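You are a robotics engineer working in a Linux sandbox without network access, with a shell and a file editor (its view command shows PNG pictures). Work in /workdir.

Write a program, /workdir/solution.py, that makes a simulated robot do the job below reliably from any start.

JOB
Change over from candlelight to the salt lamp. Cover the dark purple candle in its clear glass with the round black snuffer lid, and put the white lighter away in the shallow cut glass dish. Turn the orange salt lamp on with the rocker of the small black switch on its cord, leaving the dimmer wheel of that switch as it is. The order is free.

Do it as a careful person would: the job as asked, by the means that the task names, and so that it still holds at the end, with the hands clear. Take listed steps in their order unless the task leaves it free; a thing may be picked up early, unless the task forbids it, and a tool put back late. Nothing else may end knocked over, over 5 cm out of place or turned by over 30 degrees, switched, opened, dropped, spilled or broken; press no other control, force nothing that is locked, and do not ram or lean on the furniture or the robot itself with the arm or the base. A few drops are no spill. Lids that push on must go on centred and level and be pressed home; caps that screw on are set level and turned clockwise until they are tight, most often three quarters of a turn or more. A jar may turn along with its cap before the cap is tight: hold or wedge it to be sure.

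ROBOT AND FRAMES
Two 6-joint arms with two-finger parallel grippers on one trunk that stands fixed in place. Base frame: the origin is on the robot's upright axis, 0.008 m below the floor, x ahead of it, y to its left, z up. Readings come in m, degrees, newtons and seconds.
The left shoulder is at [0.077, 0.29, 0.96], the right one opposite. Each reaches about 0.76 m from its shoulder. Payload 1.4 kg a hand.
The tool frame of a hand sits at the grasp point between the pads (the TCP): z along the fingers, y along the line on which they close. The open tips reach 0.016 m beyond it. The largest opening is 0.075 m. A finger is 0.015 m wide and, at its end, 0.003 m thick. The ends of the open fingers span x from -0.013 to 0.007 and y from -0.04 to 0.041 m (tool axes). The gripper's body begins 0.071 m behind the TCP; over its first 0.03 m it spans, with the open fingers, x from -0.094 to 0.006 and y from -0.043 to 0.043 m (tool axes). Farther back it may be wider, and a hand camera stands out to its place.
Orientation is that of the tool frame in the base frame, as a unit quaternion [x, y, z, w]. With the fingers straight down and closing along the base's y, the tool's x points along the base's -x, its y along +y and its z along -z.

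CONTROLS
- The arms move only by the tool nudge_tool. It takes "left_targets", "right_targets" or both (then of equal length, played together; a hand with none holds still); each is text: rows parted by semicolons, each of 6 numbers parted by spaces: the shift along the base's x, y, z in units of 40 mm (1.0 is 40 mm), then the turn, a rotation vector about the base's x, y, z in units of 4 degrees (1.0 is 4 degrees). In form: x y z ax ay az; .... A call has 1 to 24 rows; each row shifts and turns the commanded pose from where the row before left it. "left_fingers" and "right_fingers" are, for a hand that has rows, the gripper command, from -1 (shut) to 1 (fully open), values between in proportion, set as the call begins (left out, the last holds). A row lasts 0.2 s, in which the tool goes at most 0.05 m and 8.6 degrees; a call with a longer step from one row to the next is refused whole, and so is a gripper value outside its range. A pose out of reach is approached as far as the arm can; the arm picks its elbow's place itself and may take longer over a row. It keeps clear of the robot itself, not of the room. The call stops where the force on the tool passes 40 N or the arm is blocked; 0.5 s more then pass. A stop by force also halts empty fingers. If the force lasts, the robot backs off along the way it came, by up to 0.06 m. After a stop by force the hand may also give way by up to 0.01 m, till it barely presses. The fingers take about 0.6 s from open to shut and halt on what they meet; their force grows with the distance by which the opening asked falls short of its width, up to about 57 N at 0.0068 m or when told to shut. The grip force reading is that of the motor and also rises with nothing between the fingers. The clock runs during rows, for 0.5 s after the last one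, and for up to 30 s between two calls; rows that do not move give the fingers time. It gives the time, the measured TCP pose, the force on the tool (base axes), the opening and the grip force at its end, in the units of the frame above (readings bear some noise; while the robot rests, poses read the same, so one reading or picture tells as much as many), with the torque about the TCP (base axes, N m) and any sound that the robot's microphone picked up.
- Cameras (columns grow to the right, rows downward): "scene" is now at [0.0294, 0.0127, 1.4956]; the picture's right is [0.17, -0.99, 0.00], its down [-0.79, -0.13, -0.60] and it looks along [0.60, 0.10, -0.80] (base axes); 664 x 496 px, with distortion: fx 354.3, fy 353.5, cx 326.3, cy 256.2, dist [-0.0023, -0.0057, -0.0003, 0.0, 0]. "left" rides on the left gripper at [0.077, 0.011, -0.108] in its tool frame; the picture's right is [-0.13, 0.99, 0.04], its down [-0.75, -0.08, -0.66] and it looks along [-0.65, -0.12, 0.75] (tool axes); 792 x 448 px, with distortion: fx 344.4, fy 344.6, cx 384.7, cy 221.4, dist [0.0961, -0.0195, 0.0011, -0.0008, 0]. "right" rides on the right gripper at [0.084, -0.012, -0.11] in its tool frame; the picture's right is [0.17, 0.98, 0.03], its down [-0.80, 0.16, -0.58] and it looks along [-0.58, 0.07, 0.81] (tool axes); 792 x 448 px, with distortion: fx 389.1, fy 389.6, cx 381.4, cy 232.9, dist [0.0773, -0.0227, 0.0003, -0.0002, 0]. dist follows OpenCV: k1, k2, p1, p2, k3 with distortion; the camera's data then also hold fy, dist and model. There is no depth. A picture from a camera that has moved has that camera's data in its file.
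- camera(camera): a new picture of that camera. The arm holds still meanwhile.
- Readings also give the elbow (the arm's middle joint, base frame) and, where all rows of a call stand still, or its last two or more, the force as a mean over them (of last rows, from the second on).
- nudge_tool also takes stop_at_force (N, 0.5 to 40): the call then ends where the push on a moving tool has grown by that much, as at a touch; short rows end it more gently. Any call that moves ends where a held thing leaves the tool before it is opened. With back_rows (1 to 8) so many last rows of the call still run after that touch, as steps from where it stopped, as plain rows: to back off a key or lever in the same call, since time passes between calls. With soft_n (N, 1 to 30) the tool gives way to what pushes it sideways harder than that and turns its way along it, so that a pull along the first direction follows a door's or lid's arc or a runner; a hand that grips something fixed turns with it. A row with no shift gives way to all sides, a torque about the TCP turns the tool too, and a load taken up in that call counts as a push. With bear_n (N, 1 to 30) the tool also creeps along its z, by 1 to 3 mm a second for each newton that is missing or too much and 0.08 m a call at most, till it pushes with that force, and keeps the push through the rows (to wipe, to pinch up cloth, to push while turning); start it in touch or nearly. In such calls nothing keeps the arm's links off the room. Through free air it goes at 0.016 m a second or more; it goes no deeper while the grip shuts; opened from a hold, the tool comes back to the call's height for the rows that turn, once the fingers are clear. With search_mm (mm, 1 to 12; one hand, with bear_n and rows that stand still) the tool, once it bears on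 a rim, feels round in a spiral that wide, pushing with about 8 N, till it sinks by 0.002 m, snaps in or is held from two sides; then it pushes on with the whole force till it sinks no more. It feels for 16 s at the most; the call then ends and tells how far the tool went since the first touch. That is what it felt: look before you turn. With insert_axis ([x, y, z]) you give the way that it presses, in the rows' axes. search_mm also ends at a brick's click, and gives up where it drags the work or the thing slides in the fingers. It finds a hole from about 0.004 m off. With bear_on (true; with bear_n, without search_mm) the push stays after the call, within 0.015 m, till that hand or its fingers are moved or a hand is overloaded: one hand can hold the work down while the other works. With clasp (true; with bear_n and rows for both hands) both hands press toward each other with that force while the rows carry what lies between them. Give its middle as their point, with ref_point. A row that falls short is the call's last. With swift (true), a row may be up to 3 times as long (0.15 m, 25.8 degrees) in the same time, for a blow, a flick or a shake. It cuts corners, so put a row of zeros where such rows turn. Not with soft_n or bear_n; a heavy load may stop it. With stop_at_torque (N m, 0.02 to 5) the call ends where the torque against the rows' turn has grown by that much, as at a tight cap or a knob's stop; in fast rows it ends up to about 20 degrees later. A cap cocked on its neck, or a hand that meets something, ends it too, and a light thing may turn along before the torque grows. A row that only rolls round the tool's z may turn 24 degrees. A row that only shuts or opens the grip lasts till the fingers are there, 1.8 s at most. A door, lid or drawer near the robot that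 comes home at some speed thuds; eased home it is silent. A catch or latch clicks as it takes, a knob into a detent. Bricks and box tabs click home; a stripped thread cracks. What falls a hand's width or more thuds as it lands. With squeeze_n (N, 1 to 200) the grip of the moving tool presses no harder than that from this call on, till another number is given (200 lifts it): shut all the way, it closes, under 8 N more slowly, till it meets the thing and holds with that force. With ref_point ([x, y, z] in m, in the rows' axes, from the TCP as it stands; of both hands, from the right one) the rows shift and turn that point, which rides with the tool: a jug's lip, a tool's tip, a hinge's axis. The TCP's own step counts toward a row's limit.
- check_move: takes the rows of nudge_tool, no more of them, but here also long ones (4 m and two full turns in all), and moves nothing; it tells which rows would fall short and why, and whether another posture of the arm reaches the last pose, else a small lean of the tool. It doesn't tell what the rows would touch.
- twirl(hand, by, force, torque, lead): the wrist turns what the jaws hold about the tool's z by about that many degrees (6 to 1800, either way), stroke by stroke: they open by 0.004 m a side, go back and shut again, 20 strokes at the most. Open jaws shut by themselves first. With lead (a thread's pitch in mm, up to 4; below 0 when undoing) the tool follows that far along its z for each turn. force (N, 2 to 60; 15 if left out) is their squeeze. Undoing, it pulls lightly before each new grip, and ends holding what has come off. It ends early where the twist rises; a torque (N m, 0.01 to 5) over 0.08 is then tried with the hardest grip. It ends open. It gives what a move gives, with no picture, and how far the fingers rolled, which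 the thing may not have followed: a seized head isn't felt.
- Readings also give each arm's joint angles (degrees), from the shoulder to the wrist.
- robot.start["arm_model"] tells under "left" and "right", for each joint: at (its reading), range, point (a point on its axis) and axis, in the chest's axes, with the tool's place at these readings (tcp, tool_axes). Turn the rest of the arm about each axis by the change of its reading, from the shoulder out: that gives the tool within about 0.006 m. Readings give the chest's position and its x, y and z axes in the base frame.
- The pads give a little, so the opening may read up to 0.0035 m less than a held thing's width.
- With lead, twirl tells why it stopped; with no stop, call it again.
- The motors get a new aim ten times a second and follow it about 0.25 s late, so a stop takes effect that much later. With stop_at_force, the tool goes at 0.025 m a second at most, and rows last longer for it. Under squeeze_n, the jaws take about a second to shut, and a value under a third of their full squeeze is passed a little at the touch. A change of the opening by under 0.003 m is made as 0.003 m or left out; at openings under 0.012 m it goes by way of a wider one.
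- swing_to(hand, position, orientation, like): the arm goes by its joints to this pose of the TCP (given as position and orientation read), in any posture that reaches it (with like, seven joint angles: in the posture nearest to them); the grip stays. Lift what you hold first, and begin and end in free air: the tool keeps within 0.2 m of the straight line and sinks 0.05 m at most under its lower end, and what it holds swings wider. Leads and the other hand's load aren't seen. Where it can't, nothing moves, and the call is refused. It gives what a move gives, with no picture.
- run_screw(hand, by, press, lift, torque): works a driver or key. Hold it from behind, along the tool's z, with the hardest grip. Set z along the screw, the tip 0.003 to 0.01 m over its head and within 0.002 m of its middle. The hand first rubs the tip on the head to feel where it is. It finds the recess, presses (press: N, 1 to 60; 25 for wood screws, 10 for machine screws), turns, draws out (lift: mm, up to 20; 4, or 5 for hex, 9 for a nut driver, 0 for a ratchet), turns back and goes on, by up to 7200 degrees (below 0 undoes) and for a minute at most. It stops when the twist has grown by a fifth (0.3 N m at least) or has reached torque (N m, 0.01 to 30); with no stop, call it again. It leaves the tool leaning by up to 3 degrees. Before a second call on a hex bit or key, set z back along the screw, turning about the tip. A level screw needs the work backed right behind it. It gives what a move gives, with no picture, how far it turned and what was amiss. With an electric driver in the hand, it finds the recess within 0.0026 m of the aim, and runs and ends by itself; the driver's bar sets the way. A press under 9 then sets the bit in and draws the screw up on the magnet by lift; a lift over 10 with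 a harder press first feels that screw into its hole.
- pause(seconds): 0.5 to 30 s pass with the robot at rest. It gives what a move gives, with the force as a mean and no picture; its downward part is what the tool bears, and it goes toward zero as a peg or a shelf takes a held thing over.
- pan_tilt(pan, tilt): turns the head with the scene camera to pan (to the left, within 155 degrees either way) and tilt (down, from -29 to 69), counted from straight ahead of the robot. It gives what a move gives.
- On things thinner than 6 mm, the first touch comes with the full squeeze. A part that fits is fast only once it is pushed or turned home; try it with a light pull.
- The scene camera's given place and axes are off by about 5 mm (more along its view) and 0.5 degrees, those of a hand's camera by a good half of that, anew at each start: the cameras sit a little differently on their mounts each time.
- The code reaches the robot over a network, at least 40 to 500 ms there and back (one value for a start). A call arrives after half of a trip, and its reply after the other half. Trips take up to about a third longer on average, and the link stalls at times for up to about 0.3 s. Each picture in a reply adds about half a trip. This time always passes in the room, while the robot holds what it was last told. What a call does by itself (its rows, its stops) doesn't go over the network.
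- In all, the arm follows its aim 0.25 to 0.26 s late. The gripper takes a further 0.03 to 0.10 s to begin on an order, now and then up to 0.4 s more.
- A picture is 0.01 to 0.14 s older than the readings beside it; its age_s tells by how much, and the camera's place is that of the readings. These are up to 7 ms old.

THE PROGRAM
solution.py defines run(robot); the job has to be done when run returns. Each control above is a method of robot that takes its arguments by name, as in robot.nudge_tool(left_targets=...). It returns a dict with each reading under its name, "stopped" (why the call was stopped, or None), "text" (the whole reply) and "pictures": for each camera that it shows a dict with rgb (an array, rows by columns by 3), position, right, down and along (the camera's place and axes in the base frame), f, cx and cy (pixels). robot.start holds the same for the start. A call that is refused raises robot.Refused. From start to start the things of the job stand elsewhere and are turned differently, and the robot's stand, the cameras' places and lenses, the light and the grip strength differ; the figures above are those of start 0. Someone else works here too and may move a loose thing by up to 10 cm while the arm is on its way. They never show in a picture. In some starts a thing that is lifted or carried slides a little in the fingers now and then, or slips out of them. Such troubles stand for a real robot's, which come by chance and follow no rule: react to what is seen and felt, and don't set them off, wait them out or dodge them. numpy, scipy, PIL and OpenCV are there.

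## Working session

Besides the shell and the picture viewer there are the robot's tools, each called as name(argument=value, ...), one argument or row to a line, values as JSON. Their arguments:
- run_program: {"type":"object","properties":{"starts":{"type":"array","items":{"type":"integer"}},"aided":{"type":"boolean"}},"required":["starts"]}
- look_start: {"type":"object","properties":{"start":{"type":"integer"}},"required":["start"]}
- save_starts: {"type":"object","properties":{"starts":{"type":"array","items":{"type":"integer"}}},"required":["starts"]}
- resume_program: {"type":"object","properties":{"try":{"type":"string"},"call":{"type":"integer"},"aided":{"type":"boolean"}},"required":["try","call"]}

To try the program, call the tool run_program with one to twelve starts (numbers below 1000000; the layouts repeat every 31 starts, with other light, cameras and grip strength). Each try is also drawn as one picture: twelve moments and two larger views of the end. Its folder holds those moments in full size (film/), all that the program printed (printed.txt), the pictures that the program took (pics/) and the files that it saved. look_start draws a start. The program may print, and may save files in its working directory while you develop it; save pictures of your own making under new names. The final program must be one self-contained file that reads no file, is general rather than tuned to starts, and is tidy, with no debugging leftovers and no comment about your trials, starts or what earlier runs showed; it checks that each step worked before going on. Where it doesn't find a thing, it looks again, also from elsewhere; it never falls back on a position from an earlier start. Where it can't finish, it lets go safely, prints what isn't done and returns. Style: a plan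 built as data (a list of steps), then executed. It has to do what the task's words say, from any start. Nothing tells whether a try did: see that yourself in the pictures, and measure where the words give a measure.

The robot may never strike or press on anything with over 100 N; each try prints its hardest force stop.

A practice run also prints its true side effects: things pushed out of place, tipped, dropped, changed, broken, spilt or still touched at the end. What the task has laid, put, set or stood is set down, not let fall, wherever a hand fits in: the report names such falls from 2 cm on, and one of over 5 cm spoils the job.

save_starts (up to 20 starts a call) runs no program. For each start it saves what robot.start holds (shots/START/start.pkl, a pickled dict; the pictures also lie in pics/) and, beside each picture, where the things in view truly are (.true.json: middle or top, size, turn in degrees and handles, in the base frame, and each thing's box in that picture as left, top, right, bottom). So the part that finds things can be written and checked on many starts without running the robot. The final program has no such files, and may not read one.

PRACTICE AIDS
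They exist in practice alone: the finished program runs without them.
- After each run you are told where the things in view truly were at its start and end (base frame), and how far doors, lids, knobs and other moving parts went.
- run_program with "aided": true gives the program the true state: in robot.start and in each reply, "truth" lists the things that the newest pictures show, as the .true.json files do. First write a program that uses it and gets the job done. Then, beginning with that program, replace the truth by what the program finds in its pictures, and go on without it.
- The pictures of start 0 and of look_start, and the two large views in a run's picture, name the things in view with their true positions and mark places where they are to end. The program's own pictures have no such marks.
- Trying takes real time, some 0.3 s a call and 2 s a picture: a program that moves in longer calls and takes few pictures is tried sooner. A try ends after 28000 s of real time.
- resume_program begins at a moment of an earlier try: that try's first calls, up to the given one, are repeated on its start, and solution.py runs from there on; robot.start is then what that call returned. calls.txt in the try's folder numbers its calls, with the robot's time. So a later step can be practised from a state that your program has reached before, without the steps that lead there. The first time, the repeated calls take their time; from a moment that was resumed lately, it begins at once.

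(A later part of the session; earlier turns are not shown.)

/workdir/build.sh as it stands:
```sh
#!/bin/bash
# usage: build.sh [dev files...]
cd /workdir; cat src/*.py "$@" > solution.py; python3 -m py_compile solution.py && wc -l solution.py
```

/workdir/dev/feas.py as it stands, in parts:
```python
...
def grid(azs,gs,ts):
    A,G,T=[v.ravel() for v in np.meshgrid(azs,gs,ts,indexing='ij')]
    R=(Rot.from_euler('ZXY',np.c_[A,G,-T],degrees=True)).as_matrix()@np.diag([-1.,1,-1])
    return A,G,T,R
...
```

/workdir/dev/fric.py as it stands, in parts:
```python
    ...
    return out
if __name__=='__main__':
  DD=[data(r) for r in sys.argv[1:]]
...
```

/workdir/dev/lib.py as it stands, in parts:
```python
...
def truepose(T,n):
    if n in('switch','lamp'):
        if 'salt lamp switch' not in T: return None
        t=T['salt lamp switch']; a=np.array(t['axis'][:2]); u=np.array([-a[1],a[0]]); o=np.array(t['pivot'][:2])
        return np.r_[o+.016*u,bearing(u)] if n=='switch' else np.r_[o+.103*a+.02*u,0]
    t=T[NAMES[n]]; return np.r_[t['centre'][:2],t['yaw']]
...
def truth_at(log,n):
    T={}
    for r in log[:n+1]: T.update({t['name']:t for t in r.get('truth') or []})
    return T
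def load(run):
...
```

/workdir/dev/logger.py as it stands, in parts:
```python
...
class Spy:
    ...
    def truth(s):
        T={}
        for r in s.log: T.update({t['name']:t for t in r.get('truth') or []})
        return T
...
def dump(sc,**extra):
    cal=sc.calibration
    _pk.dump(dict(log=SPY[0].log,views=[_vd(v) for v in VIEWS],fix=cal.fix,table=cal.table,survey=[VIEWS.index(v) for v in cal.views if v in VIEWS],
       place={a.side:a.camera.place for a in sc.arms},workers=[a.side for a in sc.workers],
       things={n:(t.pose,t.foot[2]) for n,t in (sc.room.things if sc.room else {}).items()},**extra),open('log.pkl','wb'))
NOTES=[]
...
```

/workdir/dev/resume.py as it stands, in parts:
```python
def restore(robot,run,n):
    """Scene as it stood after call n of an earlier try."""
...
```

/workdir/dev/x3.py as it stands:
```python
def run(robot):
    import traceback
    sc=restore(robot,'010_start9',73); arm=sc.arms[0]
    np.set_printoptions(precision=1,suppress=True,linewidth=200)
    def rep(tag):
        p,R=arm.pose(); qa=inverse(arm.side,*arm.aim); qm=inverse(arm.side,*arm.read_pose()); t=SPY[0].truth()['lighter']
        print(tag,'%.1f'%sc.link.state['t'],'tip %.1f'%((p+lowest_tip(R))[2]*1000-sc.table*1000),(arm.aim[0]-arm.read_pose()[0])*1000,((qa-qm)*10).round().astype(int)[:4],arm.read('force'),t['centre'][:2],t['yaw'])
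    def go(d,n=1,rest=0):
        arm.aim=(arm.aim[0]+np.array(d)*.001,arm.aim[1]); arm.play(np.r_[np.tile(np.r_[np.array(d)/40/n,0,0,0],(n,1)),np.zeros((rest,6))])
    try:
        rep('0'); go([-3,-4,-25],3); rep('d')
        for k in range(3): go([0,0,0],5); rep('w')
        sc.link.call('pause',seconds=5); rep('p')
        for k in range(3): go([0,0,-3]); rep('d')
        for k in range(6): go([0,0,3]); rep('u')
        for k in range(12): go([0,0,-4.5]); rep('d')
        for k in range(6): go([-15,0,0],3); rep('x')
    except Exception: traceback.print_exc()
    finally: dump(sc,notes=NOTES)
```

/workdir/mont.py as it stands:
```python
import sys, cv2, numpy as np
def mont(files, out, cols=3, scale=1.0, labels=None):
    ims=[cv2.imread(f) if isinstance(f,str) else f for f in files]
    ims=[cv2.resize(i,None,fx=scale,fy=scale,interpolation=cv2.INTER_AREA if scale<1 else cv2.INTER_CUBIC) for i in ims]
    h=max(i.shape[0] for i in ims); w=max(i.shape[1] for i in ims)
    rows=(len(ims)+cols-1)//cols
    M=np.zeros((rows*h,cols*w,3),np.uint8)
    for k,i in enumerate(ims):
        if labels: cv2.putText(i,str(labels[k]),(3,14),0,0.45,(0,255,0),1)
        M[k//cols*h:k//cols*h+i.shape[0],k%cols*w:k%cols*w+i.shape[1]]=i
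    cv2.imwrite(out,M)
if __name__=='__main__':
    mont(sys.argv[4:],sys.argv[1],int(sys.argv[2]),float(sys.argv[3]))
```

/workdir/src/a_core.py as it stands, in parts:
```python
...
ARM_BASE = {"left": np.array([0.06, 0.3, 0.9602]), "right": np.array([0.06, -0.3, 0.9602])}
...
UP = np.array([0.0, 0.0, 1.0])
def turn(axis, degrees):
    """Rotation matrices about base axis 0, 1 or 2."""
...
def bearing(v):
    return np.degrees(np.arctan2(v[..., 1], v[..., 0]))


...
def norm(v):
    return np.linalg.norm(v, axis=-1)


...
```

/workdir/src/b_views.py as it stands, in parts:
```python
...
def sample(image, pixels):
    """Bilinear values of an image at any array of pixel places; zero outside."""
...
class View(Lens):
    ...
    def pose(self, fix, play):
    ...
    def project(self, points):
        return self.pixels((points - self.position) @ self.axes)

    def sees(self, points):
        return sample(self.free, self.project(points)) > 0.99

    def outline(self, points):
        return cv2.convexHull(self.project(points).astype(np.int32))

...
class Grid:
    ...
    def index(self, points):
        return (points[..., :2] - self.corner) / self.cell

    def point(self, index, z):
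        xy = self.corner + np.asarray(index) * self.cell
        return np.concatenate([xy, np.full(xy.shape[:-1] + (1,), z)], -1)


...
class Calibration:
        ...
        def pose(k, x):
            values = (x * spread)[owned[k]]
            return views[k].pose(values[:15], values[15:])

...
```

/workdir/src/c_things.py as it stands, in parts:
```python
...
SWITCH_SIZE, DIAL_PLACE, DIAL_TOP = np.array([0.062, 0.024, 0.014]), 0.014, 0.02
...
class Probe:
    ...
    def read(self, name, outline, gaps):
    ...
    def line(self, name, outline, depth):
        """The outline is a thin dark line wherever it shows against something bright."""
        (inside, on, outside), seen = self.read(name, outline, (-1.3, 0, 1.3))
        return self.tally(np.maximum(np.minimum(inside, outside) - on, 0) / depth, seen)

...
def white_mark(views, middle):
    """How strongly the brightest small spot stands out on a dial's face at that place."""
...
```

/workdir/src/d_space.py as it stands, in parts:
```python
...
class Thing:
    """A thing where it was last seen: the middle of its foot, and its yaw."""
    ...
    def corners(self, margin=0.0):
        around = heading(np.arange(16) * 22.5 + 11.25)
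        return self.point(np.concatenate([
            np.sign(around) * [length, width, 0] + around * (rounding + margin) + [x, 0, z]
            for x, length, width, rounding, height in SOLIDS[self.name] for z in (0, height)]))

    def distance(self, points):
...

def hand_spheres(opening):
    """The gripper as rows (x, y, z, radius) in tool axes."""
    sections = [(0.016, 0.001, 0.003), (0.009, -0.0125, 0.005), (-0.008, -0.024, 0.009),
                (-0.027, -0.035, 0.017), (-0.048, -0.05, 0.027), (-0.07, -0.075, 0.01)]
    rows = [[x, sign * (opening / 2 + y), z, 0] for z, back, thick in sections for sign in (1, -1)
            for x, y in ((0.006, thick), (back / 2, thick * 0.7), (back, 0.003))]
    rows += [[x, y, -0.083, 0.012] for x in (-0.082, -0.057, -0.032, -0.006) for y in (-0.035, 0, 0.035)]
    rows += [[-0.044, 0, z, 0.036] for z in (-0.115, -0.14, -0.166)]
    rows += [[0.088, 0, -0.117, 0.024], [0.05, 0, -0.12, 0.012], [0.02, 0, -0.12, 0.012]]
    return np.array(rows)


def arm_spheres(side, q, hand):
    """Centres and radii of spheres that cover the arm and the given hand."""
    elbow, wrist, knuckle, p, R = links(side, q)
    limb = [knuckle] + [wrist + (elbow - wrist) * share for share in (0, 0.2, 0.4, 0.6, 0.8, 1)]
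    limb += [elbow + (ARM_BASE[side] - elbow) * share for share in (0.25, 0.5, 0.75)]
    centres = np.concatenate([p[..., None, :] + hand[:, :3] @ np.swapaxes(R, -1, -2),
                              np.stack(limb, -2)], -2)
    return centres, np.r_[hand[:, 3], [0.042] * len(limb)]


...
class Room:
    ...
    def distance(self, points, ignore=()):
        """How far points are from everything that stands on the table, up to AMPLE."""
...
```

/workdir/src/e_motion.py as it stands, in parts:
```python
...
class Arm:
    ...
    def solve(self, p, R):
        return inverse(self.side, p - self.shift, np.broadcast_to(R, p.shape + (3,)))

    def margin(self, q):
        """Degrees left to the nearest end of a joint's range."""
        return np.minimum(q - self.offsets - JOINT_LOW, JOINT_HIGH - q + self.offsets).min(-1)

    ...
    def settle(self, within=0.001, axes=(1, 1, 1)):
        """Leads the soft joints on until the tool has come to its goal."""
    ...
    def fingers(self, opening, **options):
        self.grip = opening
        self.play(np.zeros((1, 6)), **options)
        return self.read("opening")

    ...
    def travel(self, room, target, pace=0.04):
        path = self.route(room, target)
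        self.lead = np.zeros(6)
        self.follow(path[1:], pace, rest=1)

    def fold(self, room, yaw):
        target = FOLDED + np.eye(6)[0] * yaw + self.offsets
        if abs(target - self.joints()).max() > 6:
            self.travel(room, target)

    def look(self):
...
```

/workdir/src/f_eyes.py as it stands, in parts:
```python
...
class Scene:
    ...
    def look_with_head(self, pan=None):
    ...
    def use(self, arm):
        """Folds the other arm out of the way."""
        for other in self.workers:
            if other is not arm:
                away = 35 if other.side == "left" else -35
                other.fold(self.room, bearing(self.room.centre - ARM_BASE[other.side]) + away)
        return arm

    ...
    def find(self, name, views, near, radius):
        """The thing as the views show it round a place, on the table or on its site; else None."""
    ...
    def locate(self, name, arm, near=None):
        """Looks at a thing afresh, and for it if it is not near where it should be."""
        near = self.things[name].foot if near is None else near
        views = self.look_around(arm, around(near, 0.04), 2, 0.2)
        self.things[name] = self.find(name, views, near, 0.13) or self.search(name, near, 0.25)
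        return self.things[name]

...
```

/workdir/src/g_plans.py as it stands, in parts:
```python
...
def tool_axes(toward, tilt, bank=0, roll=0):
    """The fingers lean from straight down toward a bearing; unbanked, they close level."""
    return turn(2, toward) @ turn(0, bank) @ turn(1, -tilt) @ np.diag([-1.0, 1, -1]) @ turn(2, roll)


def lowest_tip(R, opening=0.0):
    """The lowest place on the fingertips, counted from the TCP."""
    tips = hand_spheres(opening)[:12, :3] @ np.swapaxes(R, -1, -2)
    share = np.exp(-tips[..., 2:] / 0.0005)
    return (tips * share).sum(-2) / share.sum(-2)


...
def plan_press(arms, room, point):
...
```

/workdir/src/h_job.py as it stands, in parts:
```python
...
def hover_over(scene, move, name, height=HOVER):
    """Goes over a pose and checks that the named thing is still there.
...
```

```bash
cd /workdir && cat > dev/x4.py <<'E'
def spot(sc,arm,tilt,roll,op):
    rng=np.random.default_rng(0); n=6000
    P=sc.room.centre+np.c_[rng.uniform(-.3,.3,(n,2)),np.zeros(n)]; tw=bearing(P-ARM_BASE[arm.side])+rng.uniform(-40,40,n)
    R=tool_axes(tw,tilt+0*tw,roll=roll+0*tw); H=hand_spheres(op)
    P[:,2]=sc.table-((H[:,:3]@R[0].T)[:,2]-H[:,3]).min()
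    q=arm.solve(P,R); ok=(arm.margin(q)>4)&(arm.margin(arm.solve(P-.04*UP,R))>2)&(arm.margin(arm.solve(P+.04*UP,R))>2); P,R,q=P[ok],R[ok],q[ok]
    c,r=arm_spheres(arm.side,q,H); c=c+arm.shift
    gap=(sc.room.distance(c-.015*UP)-r).min(1); inl=sample(sc.room.inland,sc.room.grid.index(c[:,:len(H)])).min(1)
    k=np.minimum(gap,inl-.025).argmax(); return P[k],R[k],gap[k],inl[k]
def run(robot):
    import traceback
    sc=restore(robot,'010_start9',73)
    np.set_printoptions(precision=1,suppress=True,linewidth=200)
    try:
      for tilt,roll,op in ((30,0,.04),(46,0,.04),(52,0,.04),(58,0,.04),(58,35,.04),(58,-35,.04),(64,90,0),(70,-90,0)):
        best=max([(min(s[2],s[3]-.025),i,s) for i,a in enumerate(sc.arms) for s in [spot(sc,a,tilt,roll,op)]]); arm=sc.arms[best[1]]; P,R,g,inl=best[2]
        if best[0]<.004: print(tilt,roll,'no spot',g,inl); continue
        sc.use(arm); arm.fingers(op); arm.travel(sc.room,arm.solve(P+.035*UP,R)); out=[]
        for d in (.012,.022,.032,.04):
            arm.line(P-d*UP,pace=.006); p,Rm=arm.pose(); H=hand_spheres(op); low=((H[:,:3]@Rm.T)[:,2]-H[:,3])+p[2]-sc.table
            out.append('t%.1f tip%.1f m%.1f F%.0f'%(np.degrees(np.arccos(-Rm[2,2])),low[:12].min()*1000,low[12:].min()*1000,arm.read('force')[2]))
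        print(arm.side[0],tilt,roll,'inl%.0f'%(inl*1000),' | '.join(out)); arm.line(P+.05*UP)
      print([a.camera.place*1000 for a in sc.arms])
    except Exception: traceback.print_exc()
    finally: dump(sc,notes=NOTES)
E
./build.sh dev/logger.py dev/resume.py dev/x4.py
```

```text
1543 solution.py
```

resume_program(
  try="010_start9",
  call=73,
  aided=true,
)

```text
start 9: the program ran to its end; ended at 263 s after 51 calls; force stops 0; side effects: none; picture: runs/012_start9/film.png
truly, at the start (base frame, m): candle snuffer lid middle [0.508, 0.026, 0.768], turned -89.0 degrees; glass candle middle [0.633, -0.107, 0.793], turned -11.0 degrees; lighter middle [0.708, -0.031, 0.761], turned 152.0 degrees; cut glass dish middle [0.612, 0.099, 0.766], turned -149.0 degrees; salt lamp switch middle [0.738, -0.208, 0.77], turned to -12.0 degrees (shut -12.0, open 12.0); lipstick cap middle [0.424, 0.12, 0.805], turned -169.0 degrees; lipstick cap middle [0.46, 0.09, 0.805], turned -149.0 degrees; lipstick middle [0.424, 0.12, 0.788], turned -169.0 degrees; lipstick middle [0.46, 0.09, 0.788], turned -149.0 degrees; lipstick cap middle [0.518, 0.192, 0.805], turned 180.0 degrees; lipstick middle [0.518, 0.192, 0.788], turned 180.0 degrees; palette lid middle [0.598, 0.238, 0.766], turned to -0.0 degrees (shut 0.0, open 135.0); eyeshadow palette middle [0.598, 0.238, 0.759], turned -82.0 degrees; eyeshadow pot lid middle [0.661, 0.187, 0.775], turned -137.0 degrees; eyeshadow pot middle [0.661, 0.187, 0.766], turned -137.0 degrees; lighter button middle [0.678, -0.008, 0.761], slid to -0.0 (shut 0.0, open 0.004)
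truly, at the end (base frame, m): candle snuffer lid middle [0.637, -0.106, 0.844], turned -110.0 degrees; lighter middle [0.708, -0.031, 0.761], turned 152.0 degrees; cut glass dish middle [0.618, 0.106, 0.766], turned -147.0 degrees; makeup sponge middle [0.723, 0.123, 0.774]; lighter button middle [0.678, -0.008, 0.761], slid to -0.0 (shut 0.0, open 0.004); glass lid middle [0.779, 0.026, 0.826], turned -141.0 degrees; glass swab bowl middle [0.779, 0.026, 0.781], turned -141.0 degrees; nail polish cap middle [0.719, 0.183, 0.793], turned -149.0 degrees; eyeshadow pot lid middle [0.661, 0.187, 0.775], turned -137.0 degrees; nail polish bottle middle [0.719, 0.183, 0.773], turned -149.0 degrees; eyeshadow pot middle [0.661, 0.187, 0.766], turned -137.0 degrees; black brow brush middle [0.835, 0.055, 0.858], turned -130.0 degrees; red blush brush middle [0.851, 0.043, 0.832], turned -158.0 degrees; small shader brush middle [0.848, 0.034, 0.835], turned -140.0 degrees; foundation cap middle [0.807, 0.185, 0.833], turned -94.0 degrees; foundation bottle middle [0.807, 0.185, 0.791], turned -94.0 degrees
truly, parts that move: salt lamp switch turns from -12 (shut) to 12 (open) degrees: -12 at the start, -12 to -12 on the way, -12 at the end; palette lid turns from 0 (shut) to 135 (open) degrees: -0 at the start, -0 to -0 on the way, -0 at the end; lighter button slides from 0 (shut) to 4 (open) mm: -0 at the start, -0 to -0 on the way, -0 at the end; dimmer dial turns from -120 (shut) to 120 (open) degrees: 120 at the start, 120 to 120 on the way, 120 at the end
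l 30 0 inl107 t30.7 tip-1.1 m19.5 F7 | t30.8 tip-1.6 m19.0 F11 | t30.8 tip-2.8 m17.8 F17 | t30.8 tip-3.5 m17.1 F22
l 46 0 inl38 t46.6 tip-1.6 m6.4 F2 | t46.6 tip-2.8 m5.2 F7 | t47.0 tip-2.9 m4.0 F7 | t47.3 tip-4.5 m1.9 F12
l 52 0 inl39 t52.3 tip3.7 m-3.7 F2 | t52.6 tip-2.1 m-10.2 F5 | t53.1 tip-3.2 m-12.8 F7 | t53.7 tip-3.8 m-14.8 F8
l 58 0 inl39 t58.1 tip17.6 m-5.4 F2 | t57.9 tip6.1 m-16.5 F4 | t58.0 tip5.8 m-17.2 F7 | t57.7 tip5.3 m-17.0 F9
l 58 35 inl51 t58.1 tip-2.8 m-2.8 F4 | t59.2 tip-2.6 m-5.1 F2 | t60.2 tip-4.0 m-9.3 F7 | t60.9 tip-4.5 m-11.6 F8
l 58 -35 inl42 t58.0 tip-3.5 m-3.0 F2 | t58.9 tip-4.3 m-5.7 F6 | t59.8 tip-4.9 m-8.1 F6 | t60.6 tip-5.8 m-10.9 F9
64 90 no spot 0.004411062330007553 0.02858892
r 70 -90 inl40 t71.4 tip17.1 m5.4 F4 | t72.9 tip19.1 m3.7 F6 | t74.4 tip21.0 m2.1 F10 | t75.5 tip23.1 m1.5 F9
[array([  77.1,    6.5, -105.6]), array([  75.1,   -3.4, -104.4])]
```

```bash
cd /workdir && python3 dev/story.py runs/012_start9 74 | grep -n -B2 -A1 '\*' | cut -c1-200 | head -30
```

```text
37-116 l [0.2699 0.314 1.028] [5.7 3.2 -0.1] [0.3 -0.4 -0.2] [0 0 0] F [2.3 -0.9 1.4] 0.0399   
38-119 r [0.6769 0.0704 0.8073] [4.2 -3.8 4.4] [0.1 -0.2 -0.9] [0 0 0] F [-7.1 -3.3 2.2] 0.0   
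39:120 r [0.6769 0.0704 0.7603] [6.6 1.5 20.5] [1 -1.2 -0.3] [0 0 0] F [-6.8 -4.4 4.1] 0.0  *dish [0.613 0.1 0.766] y-148 t0  
40:121 r [0.6769 0.0704 0.7503] [9.6 5 32.2] [2 -2.5 0.4] [0 0 0] F [-7.9 -5.8 6.5] 0.0  *dish [0.615 0.103 0.766] y-147 t0  
41:122 r [0.6769 0.0704 0.7403] [11.4 6.9 43.7] [3 -3.7 0.7] [0 0 0] F [-10.8 -6 10.1] 0.0  *dish [0.616 0.105 0.766] y-147 t0  
42:123 r [0.6769 0.0704 0.7323] [13.7 9.7 53.4] [3.8 -4.6 1] [0 0 0] F [-7.8 -4.3 9.3] 0.0  *dish [0.618 0.107 0.766] y-146 t0  
43:124 r [0.6769 0.0704 0.8223] [-0.9 -1 -7.1] [0.2 0.5 0] [0 0 0] F [6.4 3.7 -2.4] 0.0  *dish [0.618 0.106 0.766] y-147 t0  
```

```bash
cd /workdir && cat > dev/t10.py <<'E'
exec(open('dev/lib.py').read())
sc=load('runs/012_start9')
for n in (120,121,123):
    for r in sc.log[1:n+1]: sc.link.state.update({k:x for k,x in r.items() if k!='pictures'})
    a=sc.arms[1]; p,R=a.pose(); d=Thing('dish',*sc.d['things']['dish'])
    T=truth_at(sc.log,n)['cut glass dish']; d.foot[:2]+=np.array(T['centre'][:2])-[.612,.099]
    print(n,'\n',((d.point([[x,y,.022] for x in(-.041,.041) for y in(-.041,.041)])-p)@R*1000).round(), (R.T@UP).round(2))
E
python3 dev/t10.py; ls runs/012_start9/film
```

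```text
120 
 [[ -69.   23.  -62.]
 [-139.    9.  -22.]
 [ -26.    1.    5.]
 [ -96.  -13.   45.]] [ 0.01 -0.95 -0.32]
121 
 [[ -70.   22.  -62.]
 [-140.    8.  -21.]
 [ -27.    3.    4.]
 [ -96.  -12.   46.]] [ 0.02 -0.96 -0.29]
123 
 [[ -72.   21.  -63.]
 [-141.    8.  -21.]
 [ -27.    6.    4.]
 [ -96.   -8.   46.]] [ 0.04 -0.97 -0.25]
00_161s.png
01_171s.png
02_182s.png
03_182s.png
04_192s.png
05_202s.png
06_213s.png
07_226s.png
08_240s.png
09_240s.png
10_254s.png
11_263s.png
```

View /workdir/runs/012_start9/film.png

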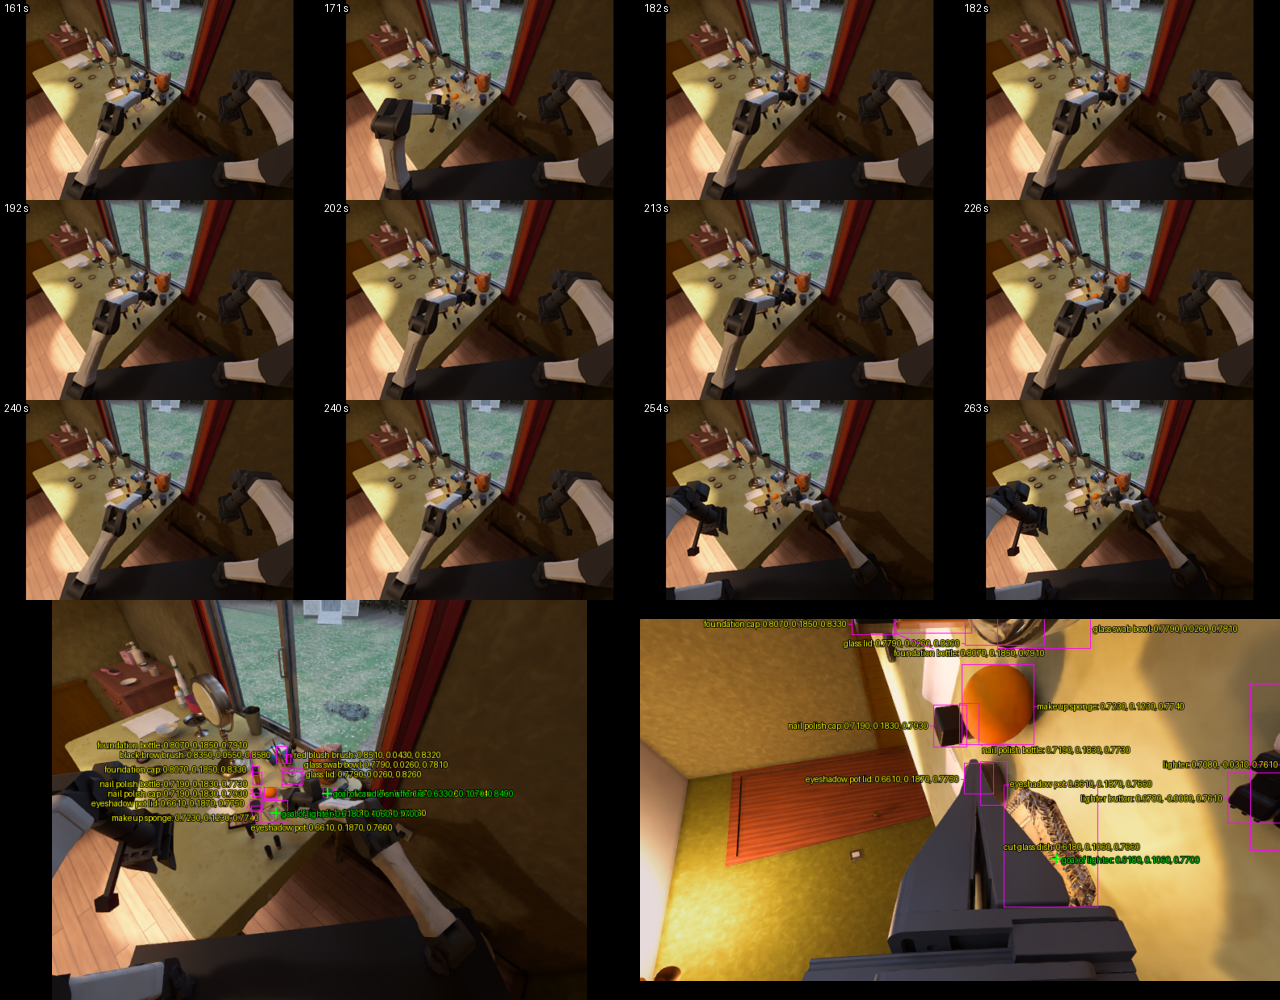

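```bash
cd /workdir && python3 - <<'E'
import cv2,numpy as np
a=cv2.imread('runs/012_start9/film.png')[780:825,260:590]; b=cv2.imread('start0/pics/000_scene.png')[220:265,290:620]
cv2.imwrite('tmp.png',cv2.resize(np.vstack([a,b]),None,fx=3.6,fy=3.6,interpolation=cv2.INTER_CUBIC))
E
```

```text
(no output)
```

View /workdir/tmp.png

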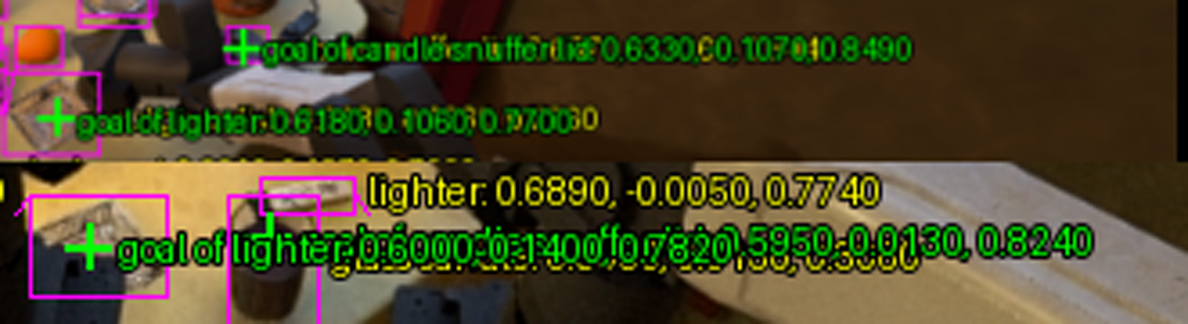

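```bash
cd /workdir && python3 - <<'E'
s=open('src/d_space.py').read()
a=s.index('def hand_spheres'); b=s.index('def arm_spheres')
s=s[:a]+'''def hand_spheres(opening):
    """The gripper as rows (x, y, z, radius) in tool axes: fingers, carriage, motor, camera."""
    sections = [(0.016, 0.001, 0.003), (0.009, -0.0125, 0.005), (-0.008, -0.024, 0.009),
                (-0.027, -0.038, 0.017), (-0.048, -0.058, 0.027)]
    rows = [[x, sign * (opening / 2 + y), z, 0] for z, back, thick in sections for sign in (1, -1)
            for x, y in ((0.006, thick), (back / 2, thick), (back, 0.7 * thick))]
    wide = max(0.038, opening / 2 + 0.014)
    rows += [[x, y, -0.078, 0.015] for x in (-0.08, -0.056, -0.032, -0.008)
             for y in np.linspace(-wide, wide, 4)]
    rows += [[-0.044, 0, z, 0.036] for z in (-0.115, -0.14, -0.166)]
    rows += [[x, 0, -0.125, 0.012] for x in (0.015, 0.04, 0.065)]
    rows += [[x, y, z, 0.013] for x, z in ((0.085, -0.116), (0.088, -0.13)) for y in (-0.013, 0.013)]
    return np.array(rows)


'''+s[b:]
open('src/d_space.py','w').write(s)
E
cat > dev/x5.py <<'E'
def run(robot):
    import traceback
    sc=restore(robot,'010_start9',73)
    np.set_printoptions(precision=1,suppress=True,linewidth=200)
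    try:
        sw=sc.things['switch']; V=sc.calibration.views
        if white_mark(V,sw.point([.014,0,DIAL_TOP]))<white_mark(V,sw.point([-.014,0,DIAL_TOP])): sw.yaw+=180
        m=plan_press(sc.workers,sc.room,sw.point([-.022,0,.017])); arm=m.arm; arm.grip=0
        p=hover_over(sc,m,'switch'); sc.look_with_head()
        arm.line(p+.008*UP); arm.settle(axes=(1,1,0)); arm.look()
        for k in range(14):
            r=arm.line(arm.goal[0]-.006*UP,rest=3); P,R=arm.pose()
            print(k,(P+lowest_tip(R)-sw.foot)@turn(2,sw.yaw)*1000,arm.read('force'),SPY[0].truth()['salt lamp switch']['now'],[x for x in r.items() if x[0] not in SPY[0].log[72]])
            if SPY[0].truth()['salt lamp switch']['now']>5: print(r['text'][-200:]); break
        arm.look(); arm.line(p+.06*UP); arm.look(); sc.look_with_head(); sc.locate('switch',arm); arm.fold(sc.room,-30); sc.look_with_head()
    except Exception: traceback.print_exc()
    finally: dump(sc,notes=NOTES)
E
./build.sh dev/logger.py dev/resume.py dev/x5.py
```

```text
1538 solution.py
```

resume_program(
  try="010_start9",
  call=73,
  aided=true,
)

```text
start 9: the program ran to its end; ended at 183 s after 8 calls; force stops 0; side effects: none; picture: runs/013_start9/film.png
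truly, at the start (base frame, m): candle snuffer lid middle [0.508, 0.026, 0.768], turned -89.0 degrees; glass candle middle [0.633, -0.107, 0.793], turned -11.0 degrees; lighter middle [0.708, -0.031, 0.761], turned 152.0 degrees; cut glass dish middle [0.612, 0.099, 0.766], turned -149.0 degrees; salt lamp switch middle [0.738, -0.208, 0.77], turned to -12.0 degrees (shut -12.0, open 12.0); lipstick cap middle [0.424, 0.12, 0.805], turned -169.0 degrees; lipstick cap middle [0.46, 0.09, 0.805], turned -149.0 degrees; lipstick middle [0.424, 0.12, 0.788], turned -169.0 degrees; lipstick middle [0.46, 0.09, 0.788], turned -149.0 degrees; lipstick cap middle [0.518, 0.192, 0.805], turned 180.0 degrees; lipstick middle [0.518, 0.192, 0.788], turned 180.0 degrees; palette lid middle [0.598, 0.238, 0.766], turned to -0.0 degrees (shut 0.0, open 135.0); eyeshadow palette middle [0.598, 0.238, 0.759], turned -82.0 degrees; eyeshadow pot lid middle [0.661, 0.187, 0.775], turned -137.0 degrees; eyeshadow pot middle [0.661, 0.187, 0.766], turned -137.0 degrees; lighter button middle [0.678, -0.008, 0.761], slid to -0.0 (shut 0.0, open 0.004)
truly, at the end (base frame, m): candle snuffer lid middle [0.637, -0.106, 0.844], turned -110.0 degrees; glass candle middle [0.633, -0.107, 0.793], turned -11.0 degrees; lighter middle [0.708, -0.031, 0.761], turned 152.0 degrees; cut glass dish middle [0.612, 0.099, 0.766], turned -149.0 degrees; salt lamp switch middle [0.738, -0.208, 0.77], turned to -12.0 degrees (shut -12.0, open 12.0); dimmer dial middle [0.717, -0.186, 0.774], turned to 120.0 degrees (shut -120.0, open 120.0); cord switch middle [0.727, -0.196, 0.762], turned 134.0 degrees; salt lamp lead middle [0.788, -0.213, 0.76]; salt lamp middle [0.811, -0.14, 0.852], turned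 133.0 degrees; lighter button middle [0.678, -0.008, 0.761], slid to -0.0 (shut 0.0, open 0.004); glass lid middle [0.779, 0.026, 0.826], turned -141.0 degrees; glass swab bowl middle [0.779, 0.026, 0.781], turned -141.0 degrees; sponge applicator middle [0.894, -0.071, 0.786], turned -81.0 degrees; small shader brush middle [0.848, 0.034, 0.835], turned -140.0 degrees; angled contour brush middle [0.867, 0.021, 0.842], turned -158.0 degrees; red blush brush middle [0.851, 0.043, 0.832], turned -158.0 degrees
truly, parts that move: salt lamp switch turns from -12 (shut) to 12 (open) degrees: -12 at the start, -12 to -12 on the way, -12 at the end; palette lid turns from 0 (shut) to 135 (open) degrees: -0 at the start, -0 to -0 on the way, -0 at the end; lighter button slides from 0 (shut) to 4 (open) mm: -0 at the start, -0 to -0 on the way, -0 at the end; dimmer dial turns from -120 (shut) to 120 (open) degrees: 120 at the start, 120 to 120 on the way, 120 at the end
Traceback (most recent call last):
  File "solution.py", line 1531, in run
    arm.line(p+.008*UP); arm.settle(axes=(1,1,0)); arm.look()
             ~^~~~~~~~
TypeError: unsupported operand type(s) for +: 'NoneType' and 'float'
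```

```bash
cd /workdir && python3 dev/story.py runs/013_start9 74 | cut -c1-200; cat > dev/t11.py <<'E'
exec(open('dev/lib.py').read())
# show views with outlines: run view...
sc=load(sys.argv[1]); ims=[]
for k in map(int,sys.argv[2:]):
    v=sc.V[k]; im=v.rgb[...,::-1].copy(); th={}
    for x in sc.d['notes']:
        if x[0]<v.ncall and x[2]=='find' and x[3][1] is not None: th[x[3][0]]=Thing(x[3][0],x[3][1][[0,1,3]],x[3][1][2])
    for t in th.values():
        if ((t.corners()-v.position)@v.axes)[:,2].min()>.01: cv2.polylines(im,[v.outline(t.corners())],True,(0,255,0))
    cv2.drawContours(im,cv2.findContours((v.free<.5).astype(np.uint8),1,1)[0],-1,(255,0,255))
    ims.append(cv2.resize(im,(594,336),interpolation=cv2.INTER_AREA))
if len(ims)%2: ims.append(ims[0]*0)
cv2.imwrite('tmp.png',np.vstack([np.hstack(ims[i:i+2]) for i in range(0,len(ims),2)]))
E
python3 dev/t11.py runs/013_start9 23 24 25 17
```

```text
74 l [0.2699 0.314 1.028] [2.2 -0.6 0.9] [0.3 0 0.1] [0 0 0] F [2.6 -1 1.2] 0.0   
75 r [0.725 -0.2138 0.8438] [-3.1 -6.5 3.1] [-0.3 0.3 -0.9] [0 0 0] F [-8.5 -0.9 0.9] 0.0   
76 v23 sight_offset switch None [0.7167 -0.1945 0.7558 130.9] 0.0
77 r [0.589 -0.2342 0.8532] [-1.4 -1.1 -8.6] [0.3 1.1 -0.3] [0 0 0] F [8.4 1.9 0.5] 0.0   
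79 r [0.66 -0.1906 0.8231] [-2.8 3.2 -10.4] [-0.6 0.8 0.4] [0 0 0] F [7.3 1 -1.7] 0.0   
80 v25 find switch [0.7175 -0.2022 0.7558 142.9] 2 0.1
```

View /workdir/tmp.png

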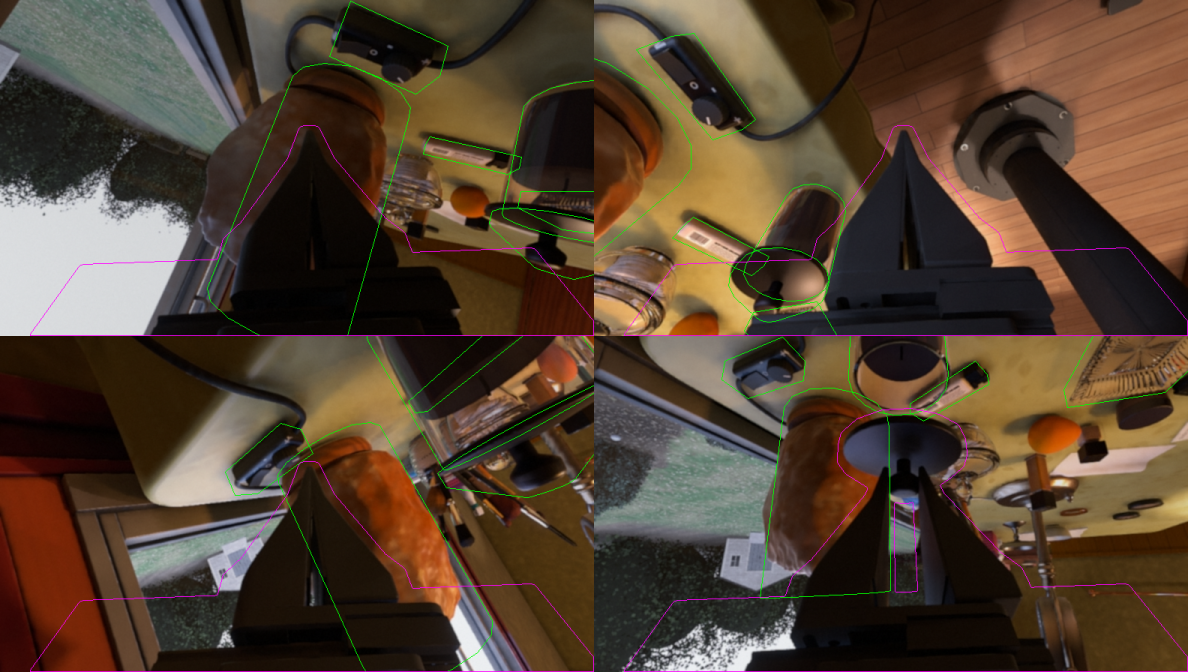

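```bash
cd /workdir && cat > dev/t12.py <<'E'
exec(open('dev/lib.py').read())
def frame(sc):
    # rigid map truth -> my frame from lid, candle, dish, lighter
    V=sc.calibration.views; A=[];B=[]
    for n in('candle','lid','dish','lighter'):
        t=truepose(sc.T,n); th=sc.find(n,V,np.r_[t[:2],sc.table],.03)
        if th: A.append(t[:2]); B.append(th.foot[:2])
    A=np.array(A);B=np.array(B); a=A-A.mean(0); b=B-B.mean(0); ang=np.degrees(np.arctan2((a[:,0]*b[:,1]-a[:,1]*b[:,0]).sum(),(a*b).sum()))
    return lambda t:np.r_[turn(2,ang)[:2,:2]@(t[:2]-A.mean(0))+B.mean(0),t[2]+ang]
if __name__=='__main__':
  rows=[]
  for run in sys.argv[1:]:
    sc=load(run); F=frame(sc); sw=Thing('switch',F(truepose(sc.T,'switch')),sc.table); V=sc.calibration.views; row=[]
    X,Y=np.meshgrid(np.arange(-100,100)*.0004,np.arange(-45,45)*.0004)
    for z in (.015,.02):
        P=sw.point(np.dstack([X,Y,0*X+z])); tot=0;n=1e-9
        for v in V:
            w=v.sees(P)[...,None]*norm(v.position-sw.foot)**-4; tot=tot+w*sample(v.rgb,v.project(P))[...,::-1]; n=n+w
        im=(np.clip(tot/n/160,0,1)**.7*255).astype(np.uint8)
        for x in range(0,200,25): im[:5,x]=(0,0,255)
        row.append(im)
    rows.append(np.hstack(row))
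  while len(rows)%2: rows.append(rows[0]*0)
  cv2.imwrite('tmp.png',cv2.resize(np.vstack([np.hstack(rows[i:i+2]) for i in range(0,len(rows),2)]),None,fx=1.5,fy=1.5,interpolation=cv2.INTER_CUBIC))
E
python3 dev/t12.py runs/008_* runs/009_*
```

```text
(no output)
```

View /workdir/tmp.png

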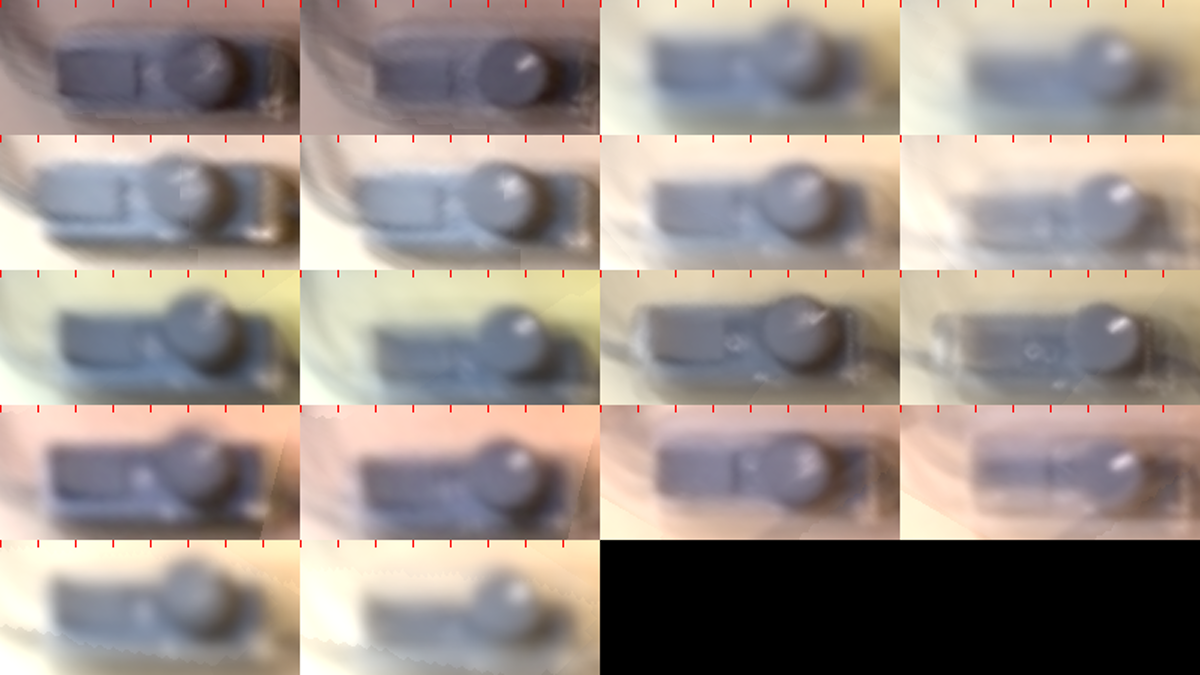

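```bash
cd /workdir && python3 - <<'E'
s=open('dev/x5.py').read()
s=s.replace("p=hover_over(sc,m,'switch');","p=m.position; sc.use(arm).travel(sc.room,arm.solve(p+.04*UP,m.axes)); arm.look();").replace("sc.locate('switch',arm);","")
open('dev/x5.py','w').write(s)
E
./build.sh dev/logger.py dev/resume.py dev/x5.py
```

```text
1538 solution.py
```

resume_program(
  try="010_start9",
  call=73,
  aided=true,
)

```text
start 9: the program ran to its end; ended at 209 s after 27 calls; force stops 0; side effects: none; picture: runs/014_start9/film.png
truly, at the start (base frame, m): candle snuffer lid middle [0.508, 0.026, 0.768], turned -89.0 degrees; glass candle middle [0.633, -0.107, 0.793], turned -11.0 degrees; lighter middle [0.708, -0.031, 0.761], turned 152.0 degrees; cut glass dish middle [0.612, 0.099, 0.766], turned -149.0 degrees; salt lamp switch middle [0.738, -0.208, 0.77], turned to -12.0 degrees (shut -12.0, open 12.0); lipstick cap middle [0.424, 0.12, 0.805], turned -169.0 degrees; lipstick cap middle [0.46, 0.09, 0.805], turned -149.0 degrees; lipstick middle [0.424, 0.12, 0.788], turned -169.0 degrees; lipstick middle [0.46, 0.09, 0.788], turned -149.0 degrees; lipstick cap middle [0.518, 0.192, 0.805], turned 180.0 degrees; lipstick middle [0.518, 0.192, 0.788], turned 180.0 degrees; palette lid middle [0.598, 0.238, 0.766], turned to -0.0 degrees (shut 0.0, open 135.0); eyeshadow palette middle [0.598, 0.238, 0.759], turned -82.0 degrees; eyeshadow pot lid middle [0.661, 0.187, 0.775], turned -137.0 degrees; eyeshadow pot middle [0.661, 0.187, 0.766], turned -137.0 degrees; lighter button middle [0.678, -0.008, 0.761], slid to -0.0 (shut 0.0, open 0.004)
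truly, at the end (base frame, m): candle snuffer lid middle [0.637, -0.106, 0.844], turned -110.0 degrees; glass candle middle [0.633, -0.107, 0.793], turned -11.0 degrees; lighter middle [0.708, -0.031, 0.761], turned 152.0 degrees; cut glass dish middle [0.612, 0.099, 0.766], turned -149.0 degrees; salt lamp switch middle [0.736, -0.21, 0.77], turned to -12.0 degrees (shut -12.0, open 12.0); lipstick cap middle [0.424, 0.12, 0.805], turned -169.0 degrees; lipstick middle [0.424, 0.12, 0.788], turned -169.0 degrees; lipstick cap middle [0.518, 0.192, 0.805], turned 180.0 degrees; lipstick cap middle [0.46, 0.09, 0.805], turned -149.0 degrees; lipstick middle [0.518, 0.192, 0.788], turned 180.0 degrees; lipstick middle [0.46, 0.09, 0.788], turned -149.0 degrees; palette lid middle [0.598, 0.238, 0.766], turned to -0.0 degrees (shut 0.0, open 135.0); eyeshadow palette middle [0.598, 0.238, 0.759], turned -82.0 degrees
truly, parts that move: salt lamp switch turns from -12 (shut) to 12 (open) degrees: -12 at the start, -12 to -10.9 on the way, -12 at the end; palette lid turns from 0 (shut) to 135 (open) degrees: -0 at the start, -0 to -0 on the way, -0 at the end; lighter button slides from 0 (shut) to 4 (open) mm: -0 at the start, -0 to -0 on the way, -0 at the end; dimmer dial turns from -120 (shut) to 120 (open) degrees: 120 at the start, 120 to 120 on the way, 120 at the end
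-5.85, -1.06, 1.71]), ("right joints allow a turn about the tool's z of", [20.0, -70.0])]
2 [-21.5   0.9  14.7] [-6.1 -1.1  1.1] -12.0 [('left_mean force', [2.77, -1.09, 1.82]), ('right_mean force', [-7.54, -0.97, 1.7]), ("right joints allow a turn about the tool's z of", [20.0, -70.0])]
3 [-22.9  -2.4  13.3] [2.7 0.4 0.5] -11.4 [('left_mean force', [2.6, -0.97, 2.06]), ('right_mean force', [3.84, 0.12, 1.66]), ("right joints allow a turn about the tool's z of", [30.0, -70.0])]
4 [-22.7  -3.9  13.1] [-4.9 -0.6  2.5] -11.6 [('left_mean force', [2.55, -0.95, 1.71]), ('right_mean force', [-6.62, -1.15, 3.24]), ("right joints allow a turn about the tool's z of", [20.0, -70.0])]
5 [-23.   -4.5  12.5] [-4.9 -0.7  3.7] -10.9 [('left_mean force', [2.44, -1.02, 1.9]), ('right_mean force', [-5.13, -0.7, 4.31]), ("right joints allow a turn about the tool's z of", [30.0, -70.0])]
6 [-26.1  -7.8   8.1] [-1.   0.6  3.9] -11.7 [('left_mean force', [2.84, -1.3, 2.12]), ('right_mean force', [-0.3, -0.34, 2.88]), ("right joints allow a turn about the tool's z of", [30.0, -70.0]), ('heard', 'click')]
7 [-28.9 -10.7   6.9] [-7.8 -1.2  5.2] -12.0 [('left_mean force', [2.58, -0.89, 1.89]), ('right_mean force', [-9.13, -1.1, 4.47]), ("right joints allow a turn about the tool's z of", [20.0, -70.0])]
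8 [-30.4 -13.6   3.3] [-7.5 -0.6  4. ] -12.0 [('left_mean force', [2.52, -1.34, 1.69]), ('right_mean force', [-9.11, -1.46, 4.14]), ("right joints allow a turn about the tool's z of", [20.0, -70.0])]
9 [-31.8 -14.3   0.6] [-2.4 -0.7  4. ] -12.0 [('left_mean force', [2.71, -1.05, 1.83]), ('right_mean force', [-3.19, -0.45, 3.96]), ("right joints allow a turn about the tool's z of", [20.0, -70.0])]
10 [-32.8 -16.   -2.2] [-7.5 -0.4  4.8] -12.0 [('left_mean force', [2.93, -0.92, 2.11]), ('right_mean force', [-9.93, -1.71, 5.41]), ("right joints allow a turn about the tool's z of", [20.0, -70.0])]
11 [-33.9 -16.8  -3.6] [-3.4 -0.8  5.3] -12.0 [('left_mean force', [2.69, -0.8, 1.86]), ('right_mean force', [-3.93, -0.85, 5.77]), ("right joints allow a turn about the tool's z of", [20.0, -70.0])]
12 [-35.3 -18.4  -4.7] [-8.3 -1.6  7. ] -12.0 [('left_mean force', [2.73, -0.81, 1.93]), ('right_mean force', [-9.86, -1.62, 7.42]), ("right joints allow a turn about the tool's z of", [20.0, -70.0])]
13 [-37.  -21.   -7.1] [-8.8 -1.   7.3] -12.0 [('left_mean force', [2.96, -0.81, 1.93]), ('right_mean force', [-9.7, -1.28, 7.41]), ("right joints allow a turn about the tool's z of", [20.0, -70.0])]
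```

```bash
cd /workdir && head -2 runs/014_start9/printed.txt | cut -c1-60; python3 dev/story.py runs/014_start9 73 92 | cut -c1-170; python3 dev/t11.py runs/014_start9 23 25 26 27
```

```text
0 [-21.4   1.2  26.6] [-5.1 -0.8  0.5] -12.0 [('left_mean fo
1 [-21.5   1.   20.4] [-6.6 -1.3  1.9] -12.0 [('left_mean fo
73 v22 sight_offset lighter [-1.2 -1.4 -2] [0.6978 -0.0293 0.7558 153.4] 0.0
73 v22 cheapest s=right c=2.6 t=45 q=[7 76 38 23 15 -45] 0.0
74 l [0.2699 0.314 1.028] [2.1 -0.6 1.3] [0.3 -0.2 0.1] [0 0 0] F [2.5 -0.9 1.2] 0.0   
75 r [0.725 -0.2138 0.8288] [-2.9 -5.8 3.6] [-0.3 0 -0.7] [0 0 0] F [-9.3 -0.9 1] 0.0   
78 r [0.725 -0.2138 0.7968] [2.2 -2.7 11.3] [-0.1 -0.7 -0.5] [0 0 0] F [-11.4 -1.4 2.5] 0.0   
79 r [0.725 -0.2138 0.7968] [-0.4 -0.5 7.8] [0.1 0 -0.1] [-2.2 2.7 0] F [-2.4 -1.2 0.6] 0.0   
81 r [0.725 -0.2138 0.7908] [-1.2 -0.4 7.6] [0 0.4 -0.1] [-2.2 2.7 0] F [-5.1 -0.8 0.5] 0.0   
82 r [0.725 -0.2138 0.7848] [-1 -0.3 7.4] [0 0.4 -0.1] [-2.2 2.7 0] F [-6.6 -1.3 1.9] 0.0   
83 r [0.725 -0.2138 0.7788] [-0.9 -0.2 7.7] [0 0.4 -0.1] [-2.2 2.7 0] F [-6.1 -1.1 1.1] 0.0   
84 r [0.725 -0.2138 0.7728] [2.2 0.9 12.2] [0.2 -0.5 -0] [-2.2 2.7 0] F [2.7 0.4 0.5] 0.0  *switch -11.4  
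85 r [0.725 -0.2138 0.7668] [3.2 2 18] [0.2 -0.9 0.2] [-2.2 2.7 0] F [-4.9 -0.6 2.5] 0.0  *switch -11.6  
86 r [0.725 -0.2138 0.7608] [3.8 2.1 23.4] [0.3 -1 0.2] [-2.2 2.7 0] F [-4.9 -0.7 3.7] 0.0  *switch -10.9  
87 r [0.725 -0.2138 0.7548] [8 2 24.9] [0.2 -2.2 -0.1] [-2.2 2.7 0] F [-1 0.6 3.9] 0.0  *switch -11.7 [('heard', 'click')] 
88 r [0.725 -0.2138 0.7488] [11.8 1.7 29.6] [0.3 -3.1 0.2] [-2.2 2.7 0] F [-7.8 -1.2 5.2] 0.0  *switch -12.0  
89 r [0.725 -0.2138 0.7428] [14.7 2.5 31.9] [0.2 -3.9 0.3] [-2.2 2.7 0] F [-7.5 -0.6 4] 0.0   
90 r [0.725 -0.2138 0.7368] [16.1 1.9 35.1] [0 -4.2 0.4] [-2.2 2.7 0] F [-2.4 -0.7 4] 0.0   
91 r [0.725 -0.2138 0.7308] [17.9 2.3 38.2] [-0.1 -4.9 0.4] [-2.2 2.7 0] F [-7.5 -0.4 4.8] 0.0   
```

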